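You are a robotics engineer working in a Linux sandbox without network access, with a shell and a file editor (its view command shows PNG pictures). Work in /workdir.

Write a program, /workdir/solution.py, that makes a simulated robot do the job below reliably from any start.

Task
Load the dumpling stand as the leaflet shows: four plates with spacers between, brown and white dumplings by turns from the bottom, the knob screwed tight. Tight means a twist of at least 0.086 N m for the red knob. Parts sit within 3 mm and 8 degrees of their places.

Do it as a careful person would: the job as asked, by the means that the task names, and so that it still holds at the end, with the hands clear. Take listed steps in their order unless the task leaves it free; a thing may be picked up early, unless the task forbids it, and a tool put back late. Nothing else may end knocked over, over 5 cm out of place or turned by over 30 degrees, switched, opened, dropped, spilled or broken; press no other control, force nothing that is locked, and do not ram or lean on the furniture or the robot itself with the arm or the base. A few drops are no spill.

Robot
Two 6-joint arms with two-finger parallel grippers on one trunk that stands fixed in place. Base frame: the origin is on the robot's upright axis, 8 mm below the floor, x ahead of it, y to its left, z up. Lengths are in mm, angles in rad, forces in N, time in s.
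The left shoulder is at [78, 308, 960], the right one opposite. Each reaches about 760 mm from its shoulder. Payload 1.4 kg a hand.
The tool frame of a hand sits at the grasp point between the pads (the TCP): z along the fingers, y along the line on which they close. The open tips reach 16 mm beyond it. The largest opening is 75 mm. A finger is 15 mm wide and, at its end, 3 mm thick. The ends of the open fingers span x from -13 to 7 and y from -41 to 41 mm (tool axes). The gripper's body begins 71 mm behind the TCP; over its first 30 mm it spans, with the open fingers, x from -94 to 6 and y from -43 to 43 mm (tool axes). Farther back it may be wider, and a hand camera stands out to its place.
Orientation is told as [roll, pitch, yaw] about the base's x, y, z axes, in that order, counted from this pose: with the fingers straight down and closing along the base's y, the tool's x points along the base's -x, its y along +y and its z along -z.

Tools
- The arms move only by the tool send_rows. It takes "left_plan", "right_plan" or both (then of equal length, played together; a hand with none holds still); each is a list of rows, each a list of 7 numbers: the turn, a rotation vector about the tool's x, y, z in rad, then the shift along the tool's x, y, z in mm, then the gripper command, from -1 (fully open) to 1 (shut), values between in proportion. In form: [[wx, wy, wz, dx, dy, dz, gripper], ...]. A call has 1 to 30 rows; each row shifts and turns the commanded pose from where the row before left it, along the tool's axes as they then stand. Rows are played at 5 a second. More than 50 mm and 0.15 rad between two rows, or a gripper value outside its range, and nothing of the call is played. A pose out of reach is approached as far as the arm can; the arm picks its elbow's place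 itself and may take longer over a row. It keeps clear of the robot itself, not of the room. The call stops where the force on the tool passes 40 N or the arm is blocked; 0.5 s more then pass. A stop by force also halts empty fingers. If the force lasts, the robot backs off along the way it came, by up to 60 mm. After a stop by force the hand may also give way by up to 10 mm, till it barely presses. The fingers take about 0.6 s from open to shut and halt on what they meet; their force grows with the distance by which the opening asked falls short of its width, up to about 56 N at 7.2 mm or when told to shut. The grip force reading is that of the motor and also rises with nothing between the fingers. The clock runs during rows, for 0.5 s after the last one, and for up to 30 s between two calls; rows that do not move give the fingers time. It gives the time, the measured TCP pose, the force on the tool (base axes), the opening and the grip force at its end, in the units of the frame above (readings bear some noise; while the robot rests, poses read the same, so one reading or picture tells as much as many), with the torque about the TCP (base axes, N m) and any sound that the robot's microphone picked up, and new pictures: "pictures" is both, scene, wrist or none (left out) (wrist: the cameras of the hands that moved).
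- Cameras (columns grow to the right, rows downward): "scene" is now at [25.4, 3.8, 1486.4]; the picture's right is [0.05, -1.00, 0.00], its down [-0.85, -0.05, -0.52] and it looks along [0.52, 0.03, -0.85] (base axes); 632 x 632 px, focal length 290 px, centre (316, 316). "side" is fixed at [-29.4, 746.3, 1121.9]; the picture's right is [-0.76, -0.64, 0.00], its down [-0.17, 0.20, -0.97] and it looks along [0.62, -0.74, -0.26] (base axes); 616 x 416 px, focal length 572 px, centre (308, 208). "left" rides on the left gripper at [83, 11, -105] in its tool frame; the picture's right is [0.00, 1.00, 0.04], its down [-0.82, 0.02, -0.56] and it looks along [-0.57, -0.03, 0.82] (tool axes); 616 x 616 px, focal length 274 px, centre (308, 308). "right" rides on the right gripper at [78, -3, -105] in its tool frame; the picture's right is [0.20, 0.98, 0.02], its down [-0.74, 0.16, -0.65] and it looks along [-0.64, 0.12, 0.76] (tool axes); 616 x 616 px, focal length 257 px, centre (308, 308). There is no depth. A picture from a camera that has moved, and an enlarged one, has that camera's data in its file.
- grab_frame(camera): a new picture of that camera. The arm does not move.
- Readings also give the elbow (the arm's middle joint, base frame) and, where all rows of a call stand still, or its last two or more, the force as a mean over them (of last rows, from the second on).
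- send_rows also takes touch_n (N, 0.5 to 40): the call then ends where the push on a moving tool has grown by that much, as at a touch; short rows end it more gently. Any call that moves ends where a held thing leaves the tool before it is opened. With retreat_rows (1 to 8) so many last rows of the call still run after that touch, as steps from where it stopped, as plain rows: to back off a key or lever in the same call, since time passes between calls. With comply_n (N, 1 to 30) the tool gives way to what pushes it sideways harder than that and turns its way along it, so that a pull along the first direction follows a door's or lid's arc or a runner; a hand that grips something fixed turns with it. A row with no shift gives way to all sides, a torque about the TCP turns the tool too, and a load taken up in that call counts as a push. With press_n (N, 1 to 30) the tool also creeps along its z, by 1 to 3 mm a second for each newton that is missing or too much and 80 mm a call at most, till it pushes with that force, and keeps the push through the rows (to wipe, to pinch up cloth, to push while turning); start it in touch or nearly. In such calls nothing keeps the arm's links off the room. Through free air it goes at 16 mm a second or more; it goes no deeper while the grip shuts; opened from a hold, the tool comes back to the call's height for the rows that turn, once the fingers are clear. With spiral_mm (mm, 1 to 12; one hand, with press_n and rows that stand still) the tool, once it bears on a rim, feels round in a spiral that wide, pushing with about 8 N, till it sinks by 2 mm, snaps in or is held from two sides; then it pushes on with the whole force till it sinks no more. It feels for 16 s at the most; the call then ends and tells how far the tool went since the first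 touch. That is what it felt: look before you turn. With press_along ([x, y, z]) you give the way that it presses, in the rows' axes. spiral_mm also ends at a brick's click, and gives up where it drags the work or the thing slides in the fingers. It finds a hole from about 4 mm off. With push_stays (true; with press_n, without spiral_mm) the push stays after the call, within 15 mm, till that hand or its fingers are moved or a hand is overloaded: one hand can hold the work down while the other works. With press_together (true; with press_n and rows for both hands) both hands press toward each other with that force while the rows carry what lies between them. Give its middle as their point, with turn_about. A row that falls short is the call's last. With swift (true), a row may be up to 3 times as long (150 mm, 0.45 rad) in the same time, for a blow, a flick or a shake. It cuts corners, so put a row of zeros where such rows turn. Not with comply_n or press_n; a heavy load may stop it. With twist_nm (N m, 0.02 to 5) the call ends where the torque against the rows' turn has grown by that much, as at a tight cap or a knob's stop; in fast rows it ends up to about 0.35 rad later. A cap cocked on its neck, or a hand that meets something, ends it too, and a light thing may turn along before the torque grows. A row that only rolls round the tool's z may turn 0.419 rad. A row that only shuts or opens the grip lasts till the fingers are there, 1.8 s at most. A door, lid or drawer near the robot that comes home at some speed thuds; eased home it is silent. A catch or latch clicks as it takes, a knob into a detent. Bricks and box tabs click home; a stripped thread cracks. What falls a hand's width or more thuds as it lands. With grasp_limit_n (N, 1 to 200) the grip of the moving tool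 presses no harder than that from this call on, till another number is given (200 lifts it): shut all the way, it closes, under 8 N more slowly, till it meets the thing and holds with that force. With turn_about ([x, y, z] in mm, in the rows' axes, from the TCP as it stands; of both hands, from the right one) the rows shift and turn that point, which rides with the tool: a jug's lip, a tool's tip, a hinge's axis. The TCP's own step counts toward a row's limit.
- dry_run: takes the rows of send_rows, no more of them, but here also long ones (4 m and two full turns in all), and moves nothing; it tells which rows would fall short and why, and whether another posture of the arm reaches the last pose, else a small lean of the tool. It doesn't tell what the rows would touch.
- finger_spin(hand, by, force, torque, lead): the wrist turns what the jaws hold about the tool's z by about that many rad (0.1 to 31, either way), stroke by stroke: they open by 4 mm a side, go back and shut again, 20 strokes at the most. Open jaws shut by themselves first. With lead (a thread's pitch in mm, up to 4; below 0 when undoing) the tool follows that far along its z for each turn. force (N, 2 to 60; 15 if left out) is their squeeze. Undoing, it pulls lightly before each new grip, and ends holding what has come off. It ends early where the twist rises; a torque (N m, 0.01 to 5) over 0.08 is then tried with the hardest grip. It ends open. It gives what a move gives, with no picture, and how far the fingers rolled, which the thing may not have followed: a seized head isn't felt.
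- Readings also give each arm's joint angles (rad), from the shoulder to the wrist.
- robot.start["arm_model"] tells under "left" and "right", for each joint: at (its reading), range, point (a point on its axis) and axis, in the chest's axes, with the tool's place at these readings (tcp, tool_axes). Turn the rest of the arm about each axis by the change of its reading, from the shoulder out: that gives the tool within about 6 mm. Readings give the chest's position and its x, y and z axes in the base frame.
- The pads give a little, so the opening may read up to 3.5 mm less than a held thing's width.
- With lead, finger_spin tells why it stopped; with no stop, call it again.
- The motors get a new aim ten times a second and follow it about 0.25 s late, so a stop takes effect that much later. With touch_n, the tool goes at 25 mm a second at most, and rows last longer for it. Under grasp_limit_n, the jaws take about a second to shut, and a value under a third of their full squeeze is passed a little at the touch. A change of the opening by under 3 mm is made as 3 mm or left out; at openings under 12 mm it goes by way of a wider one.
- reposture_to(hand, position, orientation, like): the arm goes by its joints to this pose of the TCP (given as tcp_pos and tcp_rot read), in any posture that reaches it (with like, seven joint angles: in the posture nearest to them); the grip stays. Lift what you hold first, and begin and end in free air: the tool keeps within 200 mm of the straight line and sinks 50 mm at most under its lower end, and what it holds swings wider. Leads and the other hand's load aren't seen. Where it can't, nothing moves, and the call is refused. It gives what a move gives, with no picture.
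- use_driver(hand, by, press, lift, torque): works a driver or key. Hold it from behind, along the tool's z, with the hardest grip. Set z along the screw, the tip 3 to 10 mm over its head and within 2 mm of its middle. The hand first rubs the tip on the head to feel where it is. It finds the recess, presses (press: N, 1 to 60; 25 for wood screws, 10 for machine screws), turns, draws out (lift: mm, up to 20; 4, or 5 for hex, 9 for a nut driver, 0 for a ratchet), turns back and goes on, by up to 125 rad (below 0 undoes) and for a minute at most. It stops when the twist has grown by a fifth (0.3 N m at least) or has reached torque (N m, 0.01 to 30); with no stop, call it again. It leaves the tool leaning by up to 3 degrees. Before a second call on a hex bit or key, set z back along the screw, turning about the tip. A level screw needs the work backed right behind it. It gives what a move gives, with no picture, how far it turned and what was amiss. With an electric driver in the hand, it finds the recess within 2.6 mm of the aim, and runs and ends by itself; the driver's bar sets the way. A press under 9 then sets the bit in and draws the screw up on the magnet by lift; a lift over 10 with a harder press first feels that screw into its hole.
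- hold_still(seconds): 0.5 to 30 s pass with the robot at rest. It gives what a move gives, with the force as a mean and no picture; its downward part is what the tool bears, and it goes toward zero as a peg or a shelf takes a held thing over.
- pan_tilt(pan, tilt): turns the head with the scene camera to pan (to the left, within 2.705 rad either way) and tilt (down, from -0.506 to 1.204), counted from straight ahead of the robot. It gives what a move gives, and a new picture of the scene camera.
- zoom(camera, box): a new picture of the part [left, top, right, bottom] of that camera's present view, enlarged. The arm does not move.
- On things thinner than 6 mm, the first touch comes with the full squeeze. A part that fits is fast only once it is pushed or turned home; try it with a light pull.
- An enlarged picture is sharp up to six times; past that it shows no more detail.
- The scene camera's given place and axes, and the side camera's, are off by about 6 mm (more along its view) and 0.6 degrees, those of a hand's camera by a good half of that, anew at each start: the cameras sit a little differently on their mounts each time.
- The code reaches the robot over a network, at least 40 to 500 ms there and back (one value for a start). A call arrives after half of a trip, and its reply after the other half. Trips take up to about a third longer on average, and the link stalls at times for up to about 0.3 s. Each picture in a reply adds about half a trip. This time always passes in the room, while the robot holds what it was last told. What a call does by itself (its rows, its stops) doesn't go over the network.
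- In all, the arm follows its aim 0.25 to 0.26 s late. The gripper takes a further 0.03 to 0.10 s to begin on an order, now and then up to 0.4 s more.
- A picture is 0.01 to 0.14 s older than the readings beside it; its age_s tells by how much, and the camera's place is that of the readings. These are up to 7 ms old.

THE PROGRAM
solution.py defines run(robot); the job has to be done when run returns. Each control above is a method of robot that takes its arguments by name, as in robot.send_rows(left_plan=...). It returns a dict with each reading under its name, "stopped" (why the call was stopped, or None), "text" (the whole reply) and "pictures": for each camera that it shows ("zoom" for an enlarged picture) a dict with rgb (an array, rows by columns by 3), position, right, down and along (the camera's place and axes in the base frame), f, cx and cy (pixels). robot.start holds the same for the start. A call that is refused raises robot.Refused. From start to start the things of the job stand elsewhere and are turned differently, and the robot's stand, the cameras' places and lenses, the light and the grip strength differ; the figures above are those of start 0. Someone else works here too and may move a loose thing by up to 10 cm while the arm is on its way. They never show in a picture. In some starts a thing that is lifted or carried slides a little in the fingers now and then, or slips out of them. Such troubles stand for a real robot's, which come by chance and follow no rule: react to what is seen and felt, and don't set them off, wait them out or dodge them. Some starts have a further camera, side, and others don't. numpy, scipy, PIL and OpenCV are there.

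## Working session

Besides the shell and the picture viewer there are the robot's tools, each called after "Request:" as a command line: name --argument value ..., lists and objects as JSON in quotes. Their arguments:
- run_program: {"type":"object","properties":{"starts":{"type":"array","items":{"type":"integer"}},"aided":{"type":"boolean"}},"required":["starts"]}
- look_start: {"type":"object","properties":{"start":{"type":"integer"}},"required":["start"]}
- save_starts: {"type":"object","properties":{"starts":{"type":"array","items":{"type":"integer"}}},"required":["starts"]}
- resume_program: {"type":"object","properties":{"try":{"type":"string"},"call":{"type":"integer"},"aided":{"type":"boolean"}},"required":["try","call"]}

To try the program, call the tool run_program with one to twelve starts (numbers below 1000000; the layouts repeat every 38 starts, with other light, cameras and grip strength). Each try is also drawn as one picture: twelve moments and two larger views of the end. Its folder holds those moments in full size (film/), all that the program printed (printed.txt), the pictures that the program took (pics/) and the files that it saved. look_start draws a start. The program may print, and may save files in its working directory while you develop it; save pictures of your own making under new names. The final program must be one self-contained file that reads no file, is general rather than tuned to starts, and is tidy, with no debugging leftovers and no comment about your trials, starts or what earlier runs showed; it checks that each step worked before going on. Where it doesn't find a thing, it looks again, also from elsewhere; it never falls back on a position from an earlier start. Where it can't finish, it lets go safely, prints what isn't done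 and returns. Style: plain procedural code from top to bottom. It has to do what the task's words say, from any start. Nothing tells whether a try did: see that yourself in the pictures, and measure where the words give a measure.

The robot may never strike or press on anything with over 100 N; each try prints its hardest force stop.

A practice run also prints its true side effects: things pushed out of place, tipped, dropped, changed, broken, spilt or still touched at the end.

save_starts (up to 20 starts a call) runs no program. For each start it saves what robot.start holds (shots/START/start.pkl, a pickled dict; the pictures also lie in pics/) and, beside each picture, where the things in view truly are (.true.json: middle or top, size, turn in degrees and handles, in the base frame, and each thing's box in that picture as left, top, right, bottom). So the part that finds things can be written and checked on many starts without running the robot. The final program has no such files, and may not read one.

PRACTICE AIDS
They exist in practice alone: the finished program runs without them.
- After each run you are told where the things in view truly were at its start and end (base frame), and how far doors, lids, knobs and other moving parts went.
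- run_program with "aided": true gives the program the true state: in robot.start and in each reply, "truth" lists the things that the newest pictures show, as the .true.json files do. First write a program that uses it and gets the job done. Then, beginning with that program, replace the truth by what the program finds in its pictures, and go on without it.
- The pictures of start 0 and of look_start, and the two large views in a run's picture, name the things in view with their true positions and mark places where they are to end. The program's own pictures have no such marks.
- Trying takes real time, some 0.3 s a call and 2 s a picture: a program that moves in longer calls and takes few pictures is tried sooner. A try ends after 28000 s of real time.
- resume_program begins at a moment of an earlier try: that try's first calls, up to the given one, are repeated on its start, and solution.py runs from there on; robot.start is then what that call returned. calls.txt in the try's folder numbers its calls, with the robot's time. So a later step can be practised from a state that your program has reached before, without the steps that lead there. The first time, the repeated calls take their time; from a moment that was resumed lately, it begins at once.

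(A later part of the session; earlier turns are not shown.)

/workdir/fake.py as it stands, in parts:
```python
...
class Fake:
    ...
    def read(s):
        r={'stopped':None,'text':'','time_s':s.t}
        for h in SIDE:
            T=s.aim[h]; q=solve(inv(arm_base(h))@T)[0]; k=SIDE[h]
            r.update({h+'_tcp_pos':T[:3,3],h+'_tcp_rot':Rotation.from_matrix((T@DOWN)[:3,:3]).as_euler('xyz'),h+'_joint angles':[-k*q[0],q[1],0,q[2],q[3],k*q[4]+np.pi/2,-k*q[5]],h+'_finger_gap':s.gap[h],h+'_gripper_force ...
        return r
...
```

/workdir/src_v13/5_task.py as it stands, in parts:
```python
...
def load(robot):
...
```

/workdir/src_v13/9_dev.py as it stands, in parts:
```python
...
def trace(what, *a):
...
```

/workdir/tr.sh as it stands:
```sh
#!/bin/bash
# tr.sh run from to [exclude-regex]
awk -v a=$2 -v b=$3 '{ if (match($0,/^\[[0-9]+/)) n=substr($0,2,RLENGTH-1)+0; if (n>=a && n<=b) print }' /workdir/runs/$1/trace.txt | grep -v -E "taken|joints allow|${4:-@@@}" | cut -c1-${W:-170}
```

```bash
cd /workdir && cat jumps.py; cat > /tmp/tt.py <<'E'
import pickle,sys,numpy as np
d,a,b=sys.argv[1],int(sys.argv[2]),int(sys.argv[3])
log=pickle.load(open(f'/workdir/runs/{d}/log.pkl','rb'))
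for i in range(a,b+1):
    n,k,r=log[i]; T=r.get('truth') or []
    P=sorted([t for t in T if 'plate' in t['name'] or 'foot' in t['name'] or 'spacer' in t['name'] or 'knob' in t['name']],key=lambda t:t['centre'][2])
    print(i,n[:4],' '.join(f"{t['name'].split()[1][:2]}({t['centre'][0]:.0f},{t['centre'][1]:.0f},{t['centre'][2]:.0f},t{t['tilt']},y{t['yaw']:.0f})" for t in P))
E
python3 /tmp/tt.py 071_start66 1607 1613; python3 /tmp/tt.py 071_start74 1563 1570;  W=150 ./tr.sh 071_start70 1955 1966 "TRUTH (black)|seek"; python3 /tmp/tt.py 071_start70 1958 1964
```

```text
import pickle,glob,sys,numpy as np,re
tot=0
for pre in sys.argv[1:]:
  for d in sorted(glob.glob(f'runs/{pre}*')):
    try: log=pickle.load(open(d+'/log.pkl','rb'))
    except Exception: continue
    steps=[(int(l[1:].split()[0]),l.split('STEP')[1].split()[0]) for l in open(d+'/trace.txt') if ' STEP ' in l]
    if not steps or steps[0][0]>2: continue
    H={}; z0=None; tot+=1
    for i,(n,k,r) in enumerate(log):
        T=r.get('truth') or []
        for t in T:
            if t['name']=='stand foot': st=np.array(t['centre']); sc=t['size'][2]/195
        for p in [t for t in T if 'plate' in t['name']]:
            s=max(p['size'][:2])/138; c=np.array(p['centre'])
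            if np.hypot(*(c-st)[:2])>8: continue
            for t in T:
                v=np.array(t['centre'])-c
                if 'dumpling' in t['name'] and 7.5<v[2]<10.5 and np.hypot(*v[:2])<70 and p['tilt']<2:
                    b=np.degrees(np.arctan2(v[1],v[0])); a=(b-p['yaw']-30+60)%120-60
                    key=(round((c[2]-st[2]+70*s)/46/s),round((b-p['yaw']-30)/120)%3); val=(np.hypot(*v[:2])-40*s,np.radians(a)*40*s)
                    h=H.setdefault(key,[])
                    if not h or h[-1][1:]!=val: h.append((i,*val))
    for key,h in H.items():
        h=np.array(h); best=(0,0)
        for j in range(2,len(h)-1):
            a,b=h[max(0,j-6):j,1:].mean(0),h[j:j+6,1:].mean(0)
            if np.linalg.norm(a-b)>best[0]: best=(np.linalg.norm(a-b),j,a,b)
        if best[0]>1.7: print(d[5:],key,'call',h[best[1]-1:best[1]+1,0],'step',[s for c,s in steps if c<=h[best[1],0]][-1],best[2].round(1),best[3].round(1),'end',h[-4:,1:].mean(0).round(1))
print(tot)
1607 send sp(566,-121,801,t0,y-128) pl(565,-122,822,t0,y-132) fo(565,-122,842,t0,y-168) sp(566,-121,843,t0,y-170) pl(566,-121,865,t0,y106) sp(566,-121,886,t0,y-9) pl(566,-122,908,t0,y-10)
1608 zoom sp(566,-121,801,t0,y-128) pl(565,-122,822,t0,y-132) fo(565,-122,842,t0,y-168) sp(566,-121,843,t0,y-170) pl(566,-121,865,t0,y106) sp(566,-121,886,t0,y-9) pl(566,-122,908,t0,y-10)
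1609 send sp(565,-121,800,t0,y-128) pl(565,-122,822,t0,y-132) fo(565,-121,842,t0,y-168) sp(565,-121,843,t0,y-171) pl(566,-121,865,t0,y106) sp(565,-121,886,t0,y-9) pl(565,-122,908,t0,y-10)
1610 zoom sp(565,-121,800,t0,y-128) pl(565,-122,822,t0,y-132) fo(565,-121,842,t0,y-168) sp(565,-121,843,t0,y-171) pl(566,-121,865,t0,y106) sp(565,-121,886,t0,y-9) pl(565,-122,908,t0,y-10)
1611 send sp(565,-121,800,t0,y-128) pl(565,-122,822,t1,y-132) fo(565,-122,842,t0,y-168) sp(565,-122,843,t1,y-171) pl(565,-122,865,t1,y105) sp(565,-122,886,t1,y-10) pl(565,-122,908,t1,y-11)
1612 zoom sp(565,-121,800,t0,y-128) pl(565,-122,822,t1,y-132) fo(565,-122,842,t0,y-168) sp(565,-122,843,t1,y-171) pl(565,-122,865,t1,y105) sp(565,-122,886,t1,y-10) pl(565,-122,908,t1,y-11)
1613 send sp(565,-121,800,t0,y-128) pl(565,-122,822,t0,y-132) fo(565,-122,842,t0,y-168) sp(565,-122,843,t0,y-171) pl(565,-122,865,t1,y105) sp(565,-121,886,t0,y-10) pl(566,-122,908,t0,y-11)
1563 send sp(595,-61,798,t0,y-65) pl(595,-62,820,t0,y-7) fo(595,-61,841,t0,y-100) sp(596,-61,842,t0,y-39) pl(596,-62,865,t0,y-6) sp(596,-61,887,t0,y-164) pl(596,-61,909,t0,y114)
1564 send sp(595,-61,798,t0,y-65) pl(595,-62,820,t0,y-7) fo(595,-61,841,t0,y-100) sp(596,-61,842,t0,y-39) pl(596,-62,865,t0,y-6) sp(596,-61,887,t0,y-164) pl(596,-61,909,t0,y114)
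1565 send sp(595,-61,798,t0,y-65) pl(595,-62,820,t0,y-7) fo(595,-61,841,t0,y-100) sp(596,-61,842,t0,y-39) pl(596,-62,865,t0,y-6) sp(596,-61,887,t0,y-164) pl(596,-61,909,t0,y114)
1566 send sp(595,-61,798,t0,y-65) pl(595,-62,820,t0,y-7) fo(595,-61,841,t0,y-100) sp(596,-61,842,t0,y-39) pl(596,-62,865,t0,y-6) sp(596,-61,887,t0,y-165) pl(596,-61,909,t0,y113)
1567 zoom sp(595,-61,798,t0,y-65) pl(595,-62,820,t0,y-7) fo(595,-61,841,t0,y-100) sp(596,-61,842,t0,y-39) pl(596,-62,865,t0,y-6) sp(596,-61,887,t0,y-165) pl(596,-61,909,t0,y113)
1568 send sp(595,-61,798,t0,y-65) pl(595,-62,820,t0,y-7) fo(595,-61,841,t0,y-101) sp(596,-61,842,t0,y-40) pl(595,-62,865,t0,y-6) sp(595,-61,887,t0,y-165) pl(595,-61,909,t0,y113)
1569 zoom sp(595,-61,798,t0,y-65) pl(595,-62,820,t0,y-7) fo(595,-61,841,t0,y-101) sp(596,-61,842,t0,y-40) pl(595,-62,865,t0,y-6) sp(596,-61,887,t0,y-165) pl(595,-61,909,t0,y113)
1570 send sp(592,-61,798,t0,y-70) pl(592,-62,820,t0,y-12) fo(592,-62,841,t0,y-105) sp(593,-61,842,t0,y-45) pl(593,-62,865,t0,y-11) sp(593,-61,887,t0,y-170) pl(593,-62,909,t0,y108)
[1955 3021s] look left turn_knob<screw_down s=0.925 13 
[1955 3021s] NOTE knob turned 17.01 along 0.03 level 178.68 lean 0.07 M [0.06, -0.04, 0.02]
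[1956 3024s] TRUTH brown dumpling (553.0, -64.0, 790.0, 0, -27.0)
[1956 3024s]   drive right 4 [ 1  1 -1  1 -1  1] [ 1.9  0.2 -9.8 12.9 -5.1  9. ] F [-0.8, -2.1, 6.3] gap 27.70
[1957 3024s] look left turn_knob<screw_down s=0.925 13 
[1957 3024s] NOTE knob turned 2.01 along -0.06 level 178.58 lean 0.04 M [-0.13, 0.1, 0.03]
[1958 3026s]   drive right 4 [ 1  1 -1  1 -1  1] [-1.  -1.  -9.5 15.   3.5  7.4] F [-2.6, -2.2, 7.0] gap 27.70
[1959 3026s] look left turn_knob<screw_down s=0.925 13 
[1959 3026s] NOTE knob turned -12.99 along 0.12 level 178.56 lean 0.03 M [0.04, 0.07, 0.02]
[1960 3029s] TRUTH brown dumpling (552.0, -63.0, 875.0, 0, 74.0)
[1960 3029s] TRUTH brown dumpling (615.0, -71.0, 875.0, 0, 86.0)
[1960 3029s] TRUTH brown dumpling (576.0, -120.0, 876.0, 0, 108.0)
[1960 3029s]   drive right 4 [ 1  1 -1  1 -1  1] [  0.    2.6 -14.   15.6  -1.6  11.2] F [-3.5, -2.5, 5.8] gap 27.70
[1961 3029s] look left turn_knob<screw_down s=0.925 13 
[1961 3029s] NOTE knob turned -27.99 along 0.06 level 178.59 lean 0.07 M [0.03, -0.09, 0.02]
[1962 3031s] TEXT send_rows ['heard: thud, thud']
[1962 3031s] TRUTH stand foot (581.0, -85.0, 844.0, 0, -100.0)
[1962 3031s] TRUTH steamer plate (581.0, -85.0, 782.0, 0, -9.0)
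[1962 3031s] TRUTH brown dumpling (552.0, -63.0, 876.0, 0, 72.0)
[1962 3031s] TRUTH brown dumpling (616.0, -72.0, 790.0, 0, -160.0)
[1962 3031s] TRUTH steamer plate (581.0, -85.0, 909.0, 0, 98.0)
[1962 3031s] TRUTH white dumpling (565.0, -118.0, 918.0, 0, 143.0)
[1962 3031s] TRUTH white dumpling (267.0, -51.0, 455.0, 75, 49.0)
[1962 3031s] TRUTH white dumpling (723.0, -188.0, 759.0, 121, 100.0)
[1962 3031s] TRUTH steamer plate (581.0, -85.0, 824.0, 0, 110.0)
[1962 3031s] TRUTH brown dumpling (616.0, -72.0, 876.0, 0, 85.0)
[1962 3031s] TRUTH brown dumpling (553.0, -63.0, 790.0, 0, -28.0)
[1962 3031s] TRUTH brown dumpling (576.0, -120.0, 876.0, 0, 107.0)
[1962 3031s]   drive right 2 [ 1  1 -1  1 -1  1] [-0.3 -1.2 -8.1  9.3 -1.   9.3] F [-4.0, -2.4, 6.2] gap 27.70
[1963 3031s] TRUTH white dumpling (564.0, -119.0, 918.0, 0, 143.0)
[1963 3031s] TRUTH white dumpling (137.0, -110.0, 60.0, 123, 73.0)
[1963 3031s] TRUTH white dumpling (723.0, -187.0, 759.0, 120, 102.0)
[1963 3031s] TRUTH brown dumpling (615.0, -72.0, 876.0, 0, 85.0)
[1963 3031s] TRUTH brown dumpling (576.0, -121.0, 876.0, 0, 107.0)
[1963 3031s] look left turn_knob<screw_down s=0.925 13 pl0:0.51/3 wh13:0.29/1 wh16:0.41/1 wh15:0.57/20(0.8 -7.7 -1.0|3.7 -10.5)
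[1963 3031s] NOTE knob turned -32.99 along 1.37 level 178.39 lean 0.06 M [0.02, -0.25, 0.0]
[1964 3033s] TRUTH white dumpling (152.0, -157.0, 63.0, 6, 158.0)
[1965 3035s] TRUTH white dumpling (150.0, -157.0, 63.0, 0, 154.0)
[1965 3035s] TRUTH brown dumpling (576.0, -121.0, 875.0, 0, 107.0)
[1966 3040s]   drive right 22 [-1  1 -1  1  1 -1] [ -1.5   7.4 -18.8  13.    1.9  -2.7] F [-0.2, 1.7, -0.4] gap 59.70
1958 send pl(582,-86,782,t0,y-8) sp(581,-84,803,t0,y-9) pl(581,-85,824,t0,y111) fo(581,-85,844,t0,y-99) sp(582,-85,845,t0,y-13) sp(581,-85,888,t0,y134) pl(581,-86,909,t0,y112)
1959 zoom pl(582,-86,782,t0,y-8) sp(581,-84,803,t0,y-9) pl(581,-85,824,t0,y111) fo(581,-85,844,t0,y-99) sp(582,-85,845,t0,y-13) sp(581,-85,888,t0,y134) pl(581,-86,909,t0,y112)
1960 send pl(582,-86,782,t0,y-8) sp(581,-84,803,t0,y-9) pl(581,-85,824,t0,y111) fo(581,-85,844,t0,y-99) sp(582,-85,845,t0,y-13) sp(581,-84,888,t0,y134) pl(581,-86,909,t0,y112)
1961 zoom pl(582,-86,782,t0,y-8) sp(581,-84,803,t0,y-9) pl(581,-85,824,t0,y111) fo(581,-85,844,t0,y-99) sp(582,-85,845,t0,y-13) sp(581,-84,888,t0,y134) pl(581,-86,909,t0,y112)
1962 send pl(581,-85,782,t0,y-9) sp(581,-84,803,t0,y-10) pl(581,-85,824,t0,y110) fo(581,-85,844,t0,y-100) sp(582,-85,845,t0,y-14) sp(581,-84,888,t0,y125) pl(581,-85,909,t0,y98)
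1963 zoom pl(581,-85,782,t0,y-9) sp(581,-84,803,t0,y-10) pl(581,-85,824,t0,y110) fo(581,-85,844,t0,y-100) sp(582,-85,845,t0,y-14) sp(581,-84,888,t0,y125) pl(581,-85,909,t0,y98)
1964 send pl(581,-85,782,t0,y-9) sp(581,-84,803,t0,y-10) pl(581,-85,824,t0,y110) fo(581,-85,844,t0,y-100) sp(582,-85,845,t0,y-14) sp(581,-84,888,t0,y125) pl(581,-85,909,t0,y98)
```

```bash
cd /workdir && cat > ks.py <<'E'
import pickle,glob,sys,numpy as np,re
from multiprocessing import Pool
def one(d):
    try: L=open(d+'/trace.txt').read().split('\n')
    except Exception: return
    st=[l for l in L if 'NOTE strokes' in l]
    kt=[l for l in L if 'NOTE knob turned' in l]
    if not st or not kt: return
    try: log=pickle.load(open(d+'/log.pkl','rb'))
    except Exception: return
    num=lambda l:int(l[1:].split()[0]); off=num(L[0]) if num(L[0])>3 else 0
    a,b=num(st[0]),num(kt[-1]); ev=[]; prev={}
    for i in range(a,min(b+1,len(log)+off)):
        T=log[i-off][2].get('truth') or []
        for p in [t for t in T if 'plate' in t['name']]:
            c=np.array(p['centre']); s=max(p['size'][:2])/138
            for t in T:
                v=np.array(t['centre'])-c
                if 'dumpling' in t['name'] and 5<v[2]<14 and np.hypot(*v[:2])<70:
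                    bb=np.degrees(np.arctan2(v[1],v[0])); aa=(bb-p['yaw']-30+60)%120-60
                    key=(int(c[2]//8),round((bb-p['yaw']-30)/120)%3); val=np.array([np.hypot(*v[:2]),np.radians(aa)*40*s,(t['yaw']-p['yaw'])])
                    if key in prev:
                        dd=val-prev[key]; dy=(dd[2]+180)%360-180
                        if np.hypot(*dd[:2])>2.6 or abs(dy)>3.5: ev.append((i-b,int(c[2]),round(np.hypot(*dd[:2]),1),int(dy)))
                    prev[key]=val
    th=[num(l)-b for l in L if 'thud' in l and a<=num(l)<=b+2]
    w=st[-1].split()
    return f"{d[5:]} {w[4][0]}{float(w[5]):.0f}"+(f" THUD{th}" if th else '')+(' '+str([tuple(map(float,e)) for e in ev[:3]]).replace('.0','').replace(' ','') if ev else '')
R=[r for r in Pool(8).map(one,sorted(d for pre in sys.argv[1:] for d in glob.glob(f'runs/{pre}*'))) if r]
import collections
print(len(R),collections.Counter(r.split()[1] for r in R))
print('\n'.join(r for r in R if len(r.split())>2))
E
python3 ks.py 04 05 06 07; nproc
```

```text
116 Counter({'r50': 46, 'l50': 32, 'r60': 12, 'l60': 7, 'r55': 6, 'l55': 5, 'r75': 3, 'r70': 3, 'r65': 2})
060_start90 r50 [(-7,917,3.3,-1)]
062_start136 l60 [(-19,910,2.9,-1)]
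065_start131 r50 [(-11,920,2.8,2)]
066_start175 r55 [(-7,825,0.8,-7),(-7,870,3.6,-1),(-7,870,3,-11)]
071_start209 l50 [(-25,896,3,-1)]
071_start66 r60 THUD[-16] [(-18,908,33.9,-148),(-18,908,33.3,148),(-18,865,2.3,5)]
071_start70 r60 THUD[-41] [(-41,909,2.6,10)]
071_start74 r65 THUD[-5] [(-5,865,2.3,-5),(-5,865,2,7),(-5,909,3,0)]
2
```

```bash
cd /workdir && python3 - <<'E'
import cv2,numpy as np,pickle
rows=[]
for d,ns in (('071_start66',(1608,1610,1612)),('071_start70',(1959,1961,1963)),('071_start74',(1556,1561,1567))):
    rows.append(np.hstack([cv2.resize(cv2.imread(f'runs/{d}/o{n:04d}.jpg'),(600,600))[:420] for n in ns]))
    log=pickle.load(open(f'runs/{d}/log.pkl','rb'))
    for i in range(ns[-1]-7,ns[-1]+1):
        r=log[i][2]
        if log[i][0]=='send_rows': print(d,i,r['right_tcp_pos'],r['right_tcp_rot'],r['right_finger_gap'],r['right_gripper_force'])
cv2.imwrite('/tmp/k.png',np.vstack(rows))
E
```

```text
071_start66 1605 [562.9, -124.6, 943.4] [-0.051, -0.997, 0.148] 27.2 28.6
071_start66 1607 [563.0, -123.0, 944.2] [-0.08, -0.998, -0.089] 27.2 28.0
071_start66 1609 [562.2, -120.9, 945.6] [-0.106, -1.009, -0.333] 27.2 28.1
071_start66 1611 [562.2, -120.3, 947.5] [-0.124, -1.016, -0.572] 27.2 28.9
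071_start70 1956 [577.9, -86.7, 947.9] [0.005, -1.017, 0.061] 27.7 28.1
071_start70 1958 [578.6, -84.7, 947.9] [-0.014, -1.016, -0.194] 27.7 27.8
071_start70 1960 [578.7, -83.6, 948.1] [-0.03, -1.01, -0.442] 27.7 27.9
071_start70 1962 [578.8, -83.2, 948.1] [-0.04, -1.009, -0.525] 27.7 29.1
071_start74 1563 [593.8, -64.7, 962.6] [-0.171, -1.141, 1.523] 59.9 0.1
071_start74 1564 [593.1, -63.0, 963.2] [-0.169, -1.14, 1.524] 59.9 0.1
071_start74 1565 [594.3, -64.5, 963.1] [-0.169, -1.14, 1.522] 28.9 27.3
071_start74 1566 [591.4, -61.7, 963.8] [-0.154, -1.154, 1.246] 28.5 26.7
```

View /tmp/k.png

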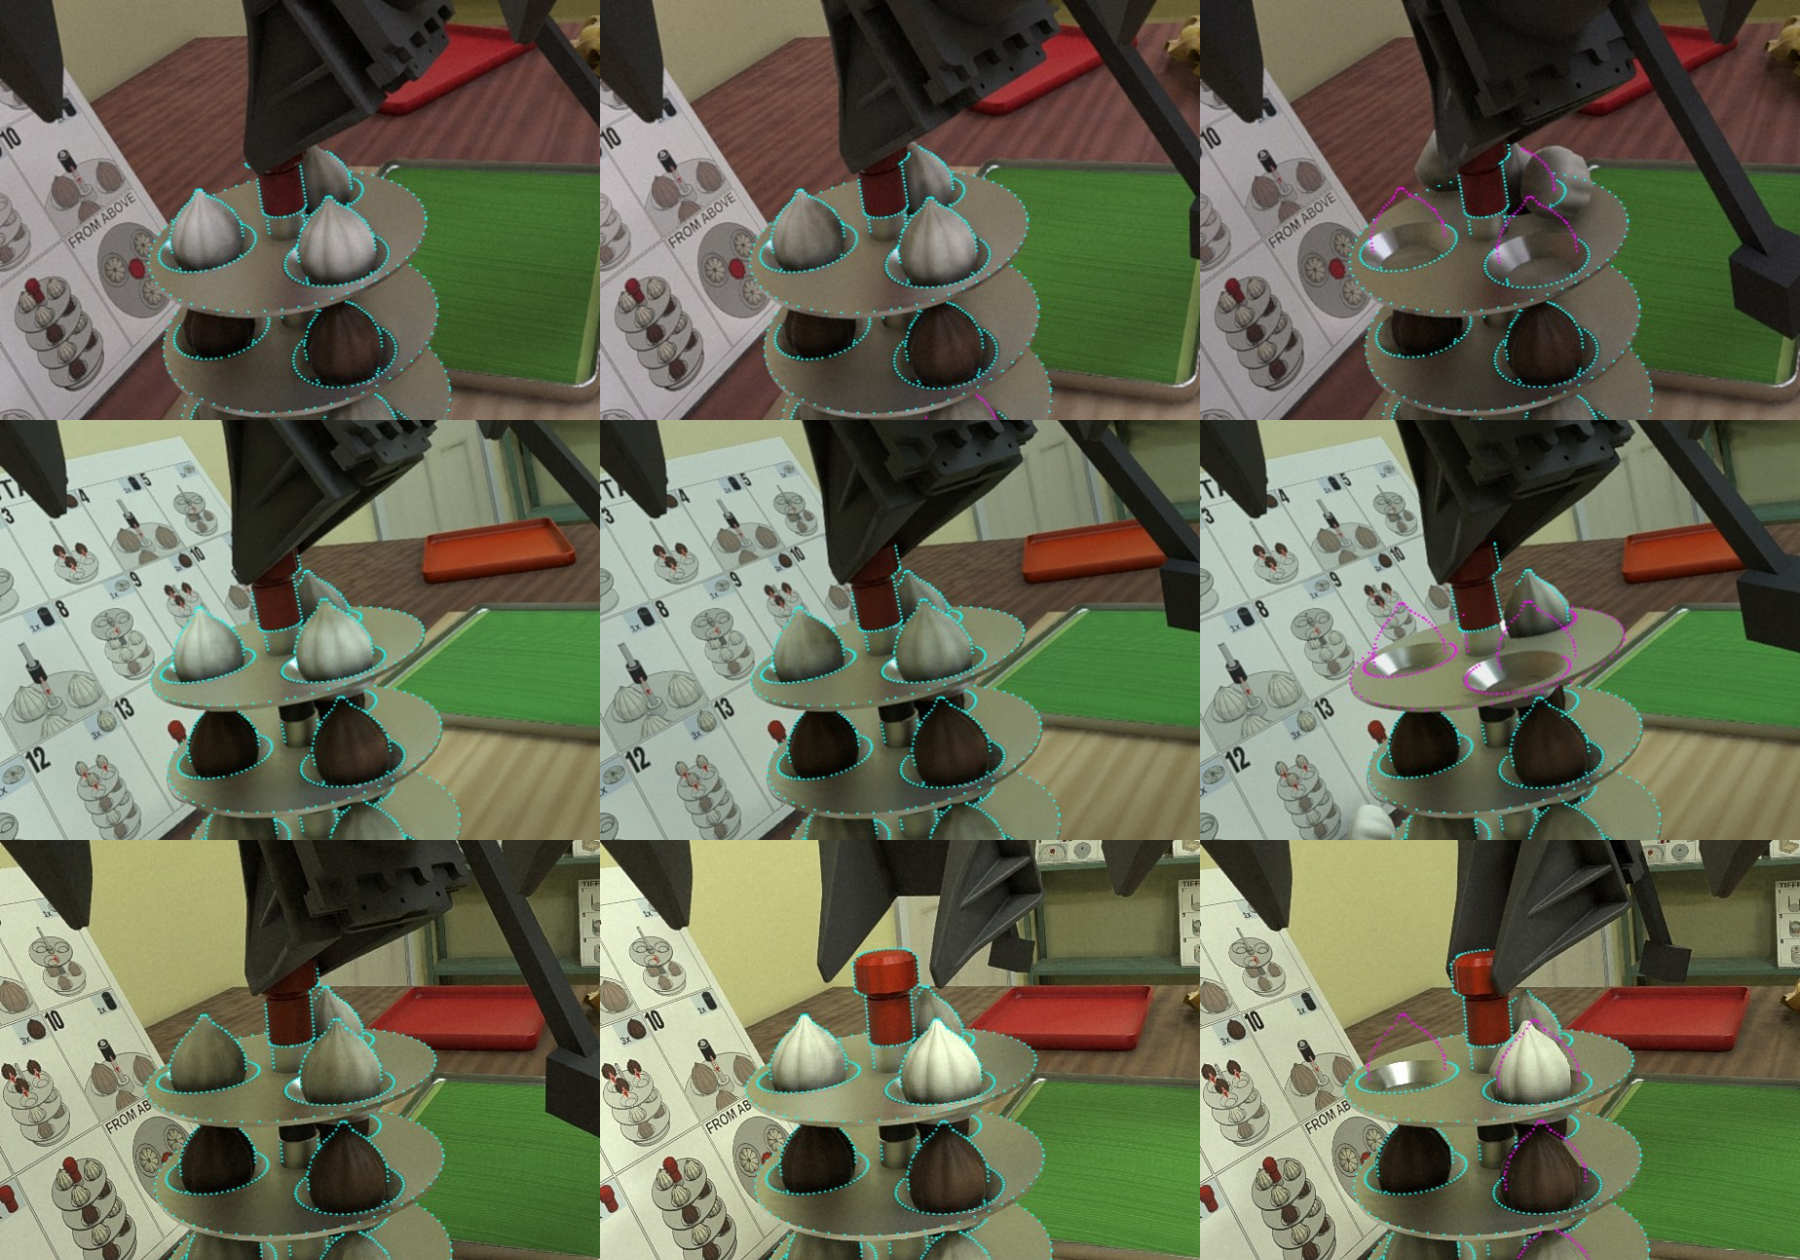

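```bash
cd /workdir && grep -h END runs/071_*/trace.txt | tr '\n' ' '; echo; echo == 105; grep -E "TRUTH steamer plate \(.*81[678].0|TRUTH stand|STEP [0-9]+ [a-z]|TROUBLE|REDO|turn left" runs/071_start105/trace.txt | awk '{n=substr($1,2)+0} n>500 && n<1150' | cut -c1-100 | head -70
```

```text
[2074 2763s] END 20 cpu 147.88 [1449 1916s] END 20 cpu 133.40 [1516 2160s] END 20 cpu 128.08 [1651 2140s] END 20 cpu 142.19 [1644 2296s] END 20 cpu 138.92 [1662 2520s] END 20 cpu 137.38 [1714 2238s] END 20 cpu 138.22 [1836 2650s] END 19 cpu 191.67 [2216 2763s] END 20 cpu 165.93 [2232 3718s] END 19 cpu 235.24 [1510 2656s] END 20 cpu 140.64 [1750 2763s] END 19 cpu 187.86 
== 105
[519 725s] STEP 7 dumpling white []
[524 734s] NOTE turn left -70.00 slip -0.01
[526 741s] NOTE turn left -68.13 slip -18.27
[528 748s] NOTE turn left -0.81 slip -19.08
[618 855s] STEP 8 dumpling white []
[717 970s] NOTE placed True 3.47 6.81 2.19 REDO
[809 1072s] NOTE placed True 2.54 7.93 1.48 REDO
[940 1224s] NOTE TROUBLE the fingers did not get hold of the dumpling 
[940 1224s] STEP 8 dumpling white []
[1055 1359s] NOTE placed True 1.93 3.24 1.01 REDO
[1144 1458s] STEP 9 spacer black []
```

```bash
cd /workdir && echo == 67; grep -E "NOTE (final|top)" runs/071_start67/trace.txt | grep -E "wh" | cut -c1-100 | tail -9; echo == 70; grep -E "TEXT" runs/071_start70/trace.txt | head -4 | cut -c1-230; W=150 ./tr.sh 071_start70 392 403 "TRUTH"; python3 - <<'E'
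import pickle
log=pickle.load(open('/workdir/runs/071_start70/log.pkl','rb'))
for i in (399,400,441): r=log[i][2]; print(r['right_tcp_pos'],r['right_tcp_rot'],r['right_joint angles'])
E
for v in 8 9 10 11; do grep -h "piece, push\|piece = " src_v$v/5_task.py; done; for r in 045 050 055 058 060; do f=$(ls runs/${r}_*/solution.py | head -1); echo $r $(ls -d runs/${r}_* | wc -l) $(grep -h "piece, push =\|piece = " $f); done
```

```text
== 67
[2212 2750s] NOTE top wh11 True 1.58
[2212 2750s] NOTE top wh12 True 0.94
[2212 2750s] NOTE top wh16 True 1.96
[2212 2750s] NOTE final wh14 True 0.00 1.06 0.28
[2212 2750s] NOTE final wh13 False 0.00 0.73 0.14
[2212 2750s] NOTE final wh15 True 2.76 2.27 3.42
[2212 2750s] NOTE final wh11 True 0.00 1.58 0.55
[2212 2750s] NOTE final wh12 True 0.00 0.94 0.41
[2212 2750s] NOTE final wh16 True 0.00 1.96 0.65
== 70
[400 623s] TEXT send_rows ['right hand out of reach, approached as far as the arm can: row 2 (row 2: the arm would meet the other arm; short by 7.0 mm and 0.0 rad)']
[441 707s] TEXT send_rows ['right hand out of reach, approached as far as the arm can: row 1 (row 1: the arm would meet the other arm; short by 4.0 mm and 0.0 rad)']
[482 791s] TEXT send_rows ['right hand out of reach, approached as far as the arm can: row 1 (row 1: the arm would meet the other arm; short by 7.0 mm and 0.0 rad)']
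[530 888s] TEXT send_rows ['stopped in row 7 (right hand): the held thing left the tool; the commanded pose is now the measured one']
[392 612s] look right behold<pick s=0.925 9 
[393 614s]   drive right 5 [-1  1 -1 -1  1 -1] [ 0.7 -1.4  4.3 -0.3 -6.4  2.5] F [-1.3, -0.7, 1.4] gap 32.00
[393 614s]  settle pick<fetch right 0 [-1.37 -0.15 -0.2 ]
[394 617s]   drive right 6 [-1  1 -1 -1  1 -1] [ 2.4  1.2  1.2  1.  -4.3 -2.6] F [-1.1, -0.3, 1.2] gap 32.00
[395 617s] look right behold<pick s=0.925 6 
[396 618s]   drive right 1 [ 0  1  0  0  1 -1] [-0.  -2.8 -0.   0.   6.9 -0.4] F [-0.6, 0.4, 1.1] gap 32.00
[397 620s]   drive right 1 [ 1  0  0 -1 -1  1] [ 1.3  0.  -0.  -3.4 -1.8  1. ] F [-0.7, -0.4, 1.4] gap 32.00
[397 620s]  settle pick<fetch right 2 [0.51 0.05 0.05]
[399 622s] NOTE gap 17.20 16.65 36.00
[400 623s] TEXT send_rows ['right hand out of reach, approached as far as the arm can: row 2 (row 2: the arm would meet the other arm; short by 7.0 mm
[400 623s] NOTE TROUBLE the right arm fell short of its aim 
[400 623s] STEP 5 plate steel []
[402 627s]   drive left 9 [ 1  1 -1  1 -1  1] [ 1.1 -3.8  9.2 -4.8 -3.8 -1.7] F [-2.9, 0.7, -1.9] gap 74.90
[403 634s]   drive left 28 [ 1  1 -1  1  1 -1] [-2.6 -1.5 -4.3  1.2  6.8  4.2] F [0.2, -1.7, -0.2] gap 74.90
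[510.7, -17.6, 774.1] [0.018, -0.918, 0.217] [0.635, 0.792, 0.0, 1.859, -0.387, 1.883, 0.264]
[508.4, -19.1, 775.5] [0.007, -0.902, 0.225] [0.635, 0.782, 0.0, 1.859, -0.361, 1.883, 0.264]
[511.7, -19.6, 774.9] [0.014, -0.92, 0.215] [0.634, 0.791, 0.0, 1.862, -0.393, 1.887, 0.262]
        piece, push = (3, 7) if level(knob) < stack_height() + 1.6 else (13, 3)
        piece, push = (3, 7) if level(knob) < stack_height() + 1.6 else (13, 3)
        piece, push = (3, 7) if level(knob) < stack_height() + 1.6 else (13, 3)
        piece, push = (3, 7) if level(knob) < stack_height() + 1.6 else (13, 3)
045 1 piece, push = (3, 7) if level(knob) < stack_height() + 1.6 else (13, 3)
050 12 piece, push = (3, 7) if level(knob) < stack_height() + 1.6 else (13, 3)
055 1 piece, push = (3, 7) if level(knob) < stack_height() + 1.6 else (13, 3)
058 1 piece, push = (3, 7) if level(knob) < stack_height() + 1.6 else (13, 3)
060 12 piece, push = (3, 7) if level(knob) < stack_height() + 1.6 else (13, 3)
```

```bash
cd /workdir && W=130 ./tr.sh 071_start70 378 531 "TRUTH|drive|look|seek|settle" | head -30; python3 - <<'E'
import pickle
log=pickle.load(open('/workdir/runs/071_start70/log.pkl','rb'))
for i in (399,441,482,529): r=log[i][2]; print(r['left_tcp_pos'],r['left_tcp_rot'],r['left_elbow'],r['right_tcp_pos'],r['right_elbow'])
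E
echo; W=170 ./tr.sh 071_start105 618 722 "drive|settle|squeeze|touch" | cut -c1-170 | head -70
```

```text
[382 592s] NOTE lowered 1.06  40.66
[388 602s] NOTE placed True [-0.25 -0.16] -0.16 0.27
[388 602s] STEP 5 plate steel []
[388 602s] PLAN -inf
[390 605s] PLAN 1.50 pl3 [511. -19. 763.] right [12. 54.] [ 579. -210.  812.] -0.02
[399 622s] NOTE gap 17.20 16.65 36.00
[400 623s] TEXT send_rows ['right hand out of reach, approached as far as the arm can: row 2 (row 2: the arm would meet the other 
[400 623s] NOTE TROUBLE the right arm fell short of its aim 
[400 623s] STEP 5 plate steel []
[406 637s] NOTE gap 17.20 16.65 35.70
[427 673s] PLAN -inf
[431 689s] PLAN 3.62 pl3 [511. -21. 765.] right [12. 54.] [ 580. -211.  810.] -0.02
[440 706s] NOTE gap 17.60 16.64 36.50
[441 707s] TEXT send_rows ['right hand out of reach, approached as far as the arm can: row 1 (row 1: the arm would meet the other 
[441 707s] NOTE TROUBLE the right arm fell short of its aim 
[441 707s] STEP 5 plate steel []
[447 721s] NOTE gap 17.60 16.64 37.10
[468 757s] PLAN -inf
[472 773s] PLAN 3.85 pl3 [509. -18. 765.] right [12. 54.] [ 580. -210.  811.] -0.02
[481 790s] NOTE gap 17.60 16.64 34.80
[482 791s] TEXT send_rows ['right hand out of reach, approached as far as the arm can: row 1 (row 1: the arm would meet the other 
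[482 791s] NOTE TROUBLE the right arm fell short of its aim 
[482 791s] STEP 5 plate steel []
[488 805s] NOTE gap 17.60 16.64 35.30
[509 842s] PLAN -inf
[513 859s] PLAN 3.71 pl3 [509. -19. 764.] right [52. 54.] [ 580. -210.  811.] -0.02
[526 880s] NOTE gap 17.20 16.64 33.70
[528 882s] NOTE hold 12.26 [39.78  0.72] tilt 53.36
[530 888s] TEXT send_rows ['stopped in row 7 (right hand): the held thing left the tool; the commanded pose is now the measured on
[530 888s] NOTE TROUBLE the right arm was stopped: stopped in row 7 (right hand): the held thing left the tool; the commanded pose
[536.6, -12.0, 964.3] [-0.084, -0.865, -1.231] [249.9, 209.9, 1142.7] [510.7, -17.6, 774.1] [227.0, -175.8, 1145.1]
[536.7, -12.2, 964.0] [-0.072, -0.868, -1.237] [249.2, 211.1, 1145.0] [511.7, -19.6, 774.9] [227.1, -177.2, 1146.0]
[535.9, -11.5, 964.8] [-0.075, -0.869, -1.239] [248.1, 210.9, 1145.0] [512.0, -18.6, 775.1] [228.2, -178.1, 1145.8]
[518.5, 61.9, 990.2] [-0.075, -0.876, -1.237] [219.7, 248.8, 1177.9] [509.9, -26.0, 801.8] [233.1, -215.9, 1160.0]

[618 855s] axis wh11 2.11 2.11 0 155 [465. 188. 821.]
[618 855s] NOTE placed True 0.39 3.31 0.43 
[618 855s] STEP 8 dumpling white []
[620 858s] PLAN 28.61 wh13 [533.  50. 763.] right [27. 50.] [516. 148. 808.] 0.00
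[622 862s] look right behold<pick s=0.924 17 pl0:0.47/1
[623 862s] axis wh13 1.81 1.81 0 -53 [533.  50. 763.]
[628 868s] look right behold<pick s=0.924 12 pl1:0.42/8 wh15:0.53/0
[700 951s] look right pick<fetch s=0.924 16 wh13*:0.93/0(-0.1 -0.1 -0.3|0.2 0.0) pl0:0.51/1
[700 951s] NOTE hold 12.59 [64.52  0.  ] tilt 49.92
[702 955s] look right sight<lower_into_well s=0.924 10 wh13*:0.97/0(-0.1 -0.0 0.0|0.3 0.0)
[703 955s] look left sight<lower_into_well s=0.924 11 wh13*:1.00/0(0.2 -0.0 0.2|0.1 -0.1)
[705 958s] look right sight<lower_into_well s=0.924 10 wh13*:1.00/0(-0.1 -0.1 -0.2|0.1 0.0)
[706 958s] look left sight<lower_into_well s=0.924 8 
[710 962s] look right sight<lower_into_well s=0.924 10 wh13*:0.97/0(-0.1 -0.1 0.0|0.1 0.0)
[711 962s] look left sight<lower_into_well s=0.924 8 
[711 962s] NOTE hover [ 0.29 -0.45 -0.19]
[715 970s] look left inspect<set_in s=0.924 15 wh13:0.65/13(2.2 -3.3 4.4|2.7 -0.1)
[716 970s] look right inspect<set_in s=0.924 12 
[717 970s] axis wh13 1.96 1.96 2 -109 [514. 145. 825.]
[717 970s] NOTE placed True 3.47 6.81 2.19 REDO
[719 973s] PLAN 57.02 wh13 [514. 145. 825.] right [54. 55.] [516. 148. 808.] 0.00
[721 976s] look right behold<pick s=0.924 13 
[722 976s] axis wh13 1.76 1.76 2 -113 [512. 143. 824.]
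```

```bash
cd /workdir && grep -E "TRUTH white" runs/071_start105/trace.txt | awk '{n=substr($1,2)+0} n>440 && n<1300' | cut -d' ' -f1,6- | tr '\n' ' ' | cut -c1-2600; echo; W=150 ./tr.sh 071_start105 723 1150 "drive|settle|squeeze|touch|TRUTH|axis" | grep -v -E "look .* [0-9]+ $" | cut -c1-150 | head -60; python3 - <<'E'
import cv2,numpy as np
d='071_start105'
cv2.imwrite('/tmp/k.png',np.vstack([np.hstack([cv2.resize(cv2.imread(f'runs/{d}/o{n:04d}.jpg'),(600,600)) for n in ns]) for ns in ((715,716,717),(1142,1143,1144))]))
E
```

```text
[498 (536.0, -31.0, 796.0, 0, -87.0) [501 (460.0, 189.0, 859.0, 1, -76.0) [504 (461.0, 188.0, 831.0, 0, -76.0) [507 (460.0, 188.0, 826.0, 1, -76.0) [508 (462.0, 190.0, 828.0, 1, -76.0) [509 (461.0, 190.0, 827.0, 0, -77.0) [513 (460.0, 190.0, 825.0, 1, -77.0) [525 (478.0, 215.0, 826.0, 3, -128.0) [527 (519.0, 214.0, 826.0, 3, 164.0) [529 (521.0, 213.0, 826.0, 1, 163.0) [613 (520.0, 212.0, 826.0, 0, 163.0) [801 (520.0, 213.0, 826.0, 0, 163.0) [868 (519.0, 213.0, 827.0, 1, 165.0) [872 (519.0, 214.0, 826.0, 0, 165.0) [883 (519.0, 214.0, 827.0, 1, 165.0) [884 (519.0, 214.0, 826.0, 0, 166.0) [900 (517.0, 215.0, 827.0, 1, 169.0) [905 (517.0, 216.0, 826.0, 0, 169.0) [913 (514.0, 217.0, 826.0, 0, 173.0) [938 (514.0, 217.0, 826.0, 0, 174.0) [1029 (512.0, 218.0, 826.0, 0, 177.0) [1032 (512.0, 218.0, 826.0, 0, 178.0) [1037 (511.0, 218.0, 826.0, 0, 178.0) 

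[725 981s] look right behold<pick s=0.924 16 pl0:0.55/8(-0.4 -0.1 -1.3|0.4 0.0) wh13:0.27/1
[792 1056s] seek pl2 [0.22 0.28 0.44 0.51 0.65 0.6  0.36 0.3  0.21]
[793 1056s] look right pick<fetch s=0.924 12 wh13*:0.91/6(0.0 -0.0 -1.9|0.5 -0.0)
[793 1056s] NOTE hold 15.00 [64.52  0.  ] tilt 52.70
[795 1058s] look right sight<lower_into_well s=0.924 11 wh13*:0.98/1(-0.2 0.1 -0.6|0.5 -0.1)
[796 1058s] look left sight<lower_into_well s=0.924 12 wh13*:0.44/0(-0.2 0.3 -0.0|0.2 0.1)
[798 1062s] look right sight<lower_into_well s=0.924 11 wh13*:0.96/0(-0.1 0.1 -0.5|0.2 -0.0)
[802 1064s] look right sight<lower_into_well s=0.924 11 wh13*:1.00/0(-0.0 0.1 -0.1|0.1 -0.0)
[803 1064s] NOTE hover [-0.19  0.11 -0.14]
[807 1072s] look left inspect<set_in s=0.924 15 wh13:0.77/12(2.0 -1.5 5.9|1.5 -0.1)
[809 1072s] NOTE placed True 2.54 7.93 1.48 REDO
[811 1075s] PLAN 56.02 wh13 [516. 145. 826.] right [54. 55.] [516. 148. 808.] 0.00
[817 1083s] look right behold<pick s=0.924 14 wh13:0.22/0
[940 1224s] NOTE TROUBLE the fingers did not get hold of the dumpling 
[940 1224s] STEP 8 dumpling white []
[952 1242s] look scene survey<recover s=0.924 15 pl2:0.73/15(-1.3 1.3 0.2|0.3 11.6) pl2:0.73/15(-1.3 1.3 0.2|0.3 11.6) pl1:0.69/9(0.8 -0.2 -0.2|0.9 -0
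[952 1242s] look scene survey<recover s=0.924 13 wh13:0.69/16(-3.8 4.6 -0.8|0.4 0.0)
[956 1256s] PLAN 56.05 wh13 [523. 154. 824.] right [74. 55.] [523. 153. 807.] 0.00
[958 1260s] look right behold<pick s=0.924 12 pl1:0.70/9(0.1 0.2 0.3|0.6 -0.7)
[962 1264s] look right behold<pick s=0.924 14 pl3:0.53/1 wh13:0.31/1
[1021 1330s] seek pl2 [0.25 0.36 0.44 0.63 0.68 0.64 0.54 0.36 0.25]
[1022 1330s] look right pick<fetch s=0.924 10 wh13*:0.75/8(-0.1 -0.2 -2.1|0.5 -0.0)
[1022 1330s] NOTE hold 12.15 [74.39  0.  ] tilt 51.73
[1024 1332s] look right sight<lower_into_well s=0.924 10 wh13*:0.89/1(-0.2 0.3 -0.8|0.7 -0.0)
[1025 1332s] look left sight<lower_into_well s=0.924 12 wh13*:0.33/1(-0.5 0.9 0.1|0.2 -0.2)
[1027 1335s] look right sight<lower_into_well s=0.924 11 pl3:0.52/9(-0.5 -0.1 -0.7|0.2 -0.1) wh13*:0.90/1(-0.1 0.1 -0.8|0.3 -0.0)
[1028 1335s] look left sight<lower_into_well s=0.924 9 wh13*:0.22/3(1.3 -1.7 0.1|0.9 0.5)
[1035 1342s] look right sight<lower_into_well s=0.924 11 pl3:0.54/0 wh13*:0.91/0(-0.0 0.1 0.1|0.2 -0.0)
[1036 1342s] look left sight<lower_into_well s=0.924 8 pl2:0.39/1 wh11:0.34/0 wh13*:0.16/13(-2.6 3.7 0.4|2.0 -0.8)
[1036 1342s] NOTE hover [-0.79 -0.01 -0.84]
[1039 1345s] look right sight<lower_into_well s=0.924 11 pl2:0.54/2 wh13*:0.97/0(0.0 0.1 0.0|0.2 -0.0)
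[1040 1345s] look left sight<lower_into_well s=0.924 8 pl2:0.38/1 wh11:0.37/0 wh13*:0.19/2(1.3 -1.7 -0.1|1.1 0.5)
[1040 1345s] NOTE hover [-0.14 -0.16 -1.07]
[1043 1348s] look right sight<lower_into_well s=0.924 11 pl2:0.51/5 pl3:0.49/1 wh13*:0.94/0(-0.0 0.0 0.1|0.2 0.0)
[1044 1348s] look left sight<lower_into_well s=0.924 8 pl2:0.42/1 wh11:0.36/0 wh13*:0.65/14(-3.3 4.4 0.2|3.0 -0.7)
[1044 1348s] NOTE hover [-1.67 -6.66 -1.82]
[1048 1351s] look right sight<lower_into_well s=0.924 12 pl2:0.54/1 pl0:0.45/0 wh13*:0.98/0(0.1 -0.0 0.1|0.4 -0.0)
[1049 1351s] look left sight<lower_into_well s=0.924 8 pl2:0.42/1 wh11:0.39/0 wh13*:0.80/2(-0.6 1.0 0.0|1.9 -0.6)
[1049 1351s] NOTE hover [ 0.41 -0.62  0.74]
[1055 1359s] NOTE placed True 1.93 3.24 1.01 REDO
[1057 1362s] PLAN 60.30 wh13 [522. 156. 822.] right [75. 55.] [524. 155. 808.] 0.00
[1063 1370s] look right behold<pick s=0.924 14 wh14:0.50/0
[1124 1440s] seek pl2 [0.28 0.33 0.38 0.58 0.63 0.59 0.36 0.32 0.28]
[1125 1440s] look right pick<fetch s=0.924 10 wh13*:0.95/0(0.0 -0.2 0.1|0.3 -0.0)
[1125 1440s] NOTE hold 11.43 [74.41  0.  ] tilt 54.22
[1126 1440s] look right sight<lower_into_well s=0.924 8 wh13*:0.95/0(0.2 -0.0 0.1|0.5 0.0)
[1127 1440s] look left sight<lower_into_well s=0.924 12 wh13*:0.86/0(0.0 -0.0 0.0|0.2 -0.3)
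[1129 1444s] look right sight<lower_into_well s=0.924 11 pl3:0.53/12(-0.6 -0.2 -0.8|0.2 -0.1) wh13*:0.99/0(0.1 -0.1 -0.1|0.2 -0.0)
[1130 1444s] look left sight<lower_into_well s=0.924 8 wh13*:0.85/1(0.2 -0.2 0.3|0.1 -0.4)
[1133 1447s] look right sight<lower_into_well s=0.924 11 wh13*:0.98/0(0.1 -0.0 -0.1|0.3 0.0)
[1134 1447s] look left sight<lower_into_well s=0.924 8 wh13*:0.64/0(-0.1 0.4 0.1|0.2 -0.2)
[1134 1447s] NOTE hover [0.34 0.66 0.34]
[1137 1449s] look right sight<lower_into_well s=0.924 11 pl3:0.49/1 wh13*:0.90/0(0.1 -0.0 0.0|0.3 0.0)
[1138 1449s] look left sight<lower_into_well s=0.924 8 wh13*:0.67/0(0.0 0.1 0.2|0.1 -0.1)
[1138 1449s] NOTE hover [ 0.33 -0.26  0.58]
[1144 1458s] NOTE placed True 0.56 3.29 0.48 
[1144 1458s] STEP 9 spacer black []
[1146 1460s] PLAN 39.99 sp18 [441. 112. 756.] left [ 4. 53.] [502. 183. 827.] -0.02
[1148 1466s] look left behold<pick s=0.924 18 st4:0.85/11(0.1 1.2 0.1|0.0 0.1) sp20:0.95/8(-0.4 0.3 -0.0|0.4 -0.2)[ WARN:0@0.012] global loadsave.cpp:275 findDecoder imread_('runs/071_start105/o0717.jpg'): can't open/read file: check file path/integrity
Traceback (most recent call last):
  File "<stdin>", line 3, in <module>
cv2.error: OpenCV(4.12.0) /io/opencv/modules/imgproc/src/resize.cpp:4208: error: (-215:Assertion failed) !ssize.empty() in function 'resize'
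```

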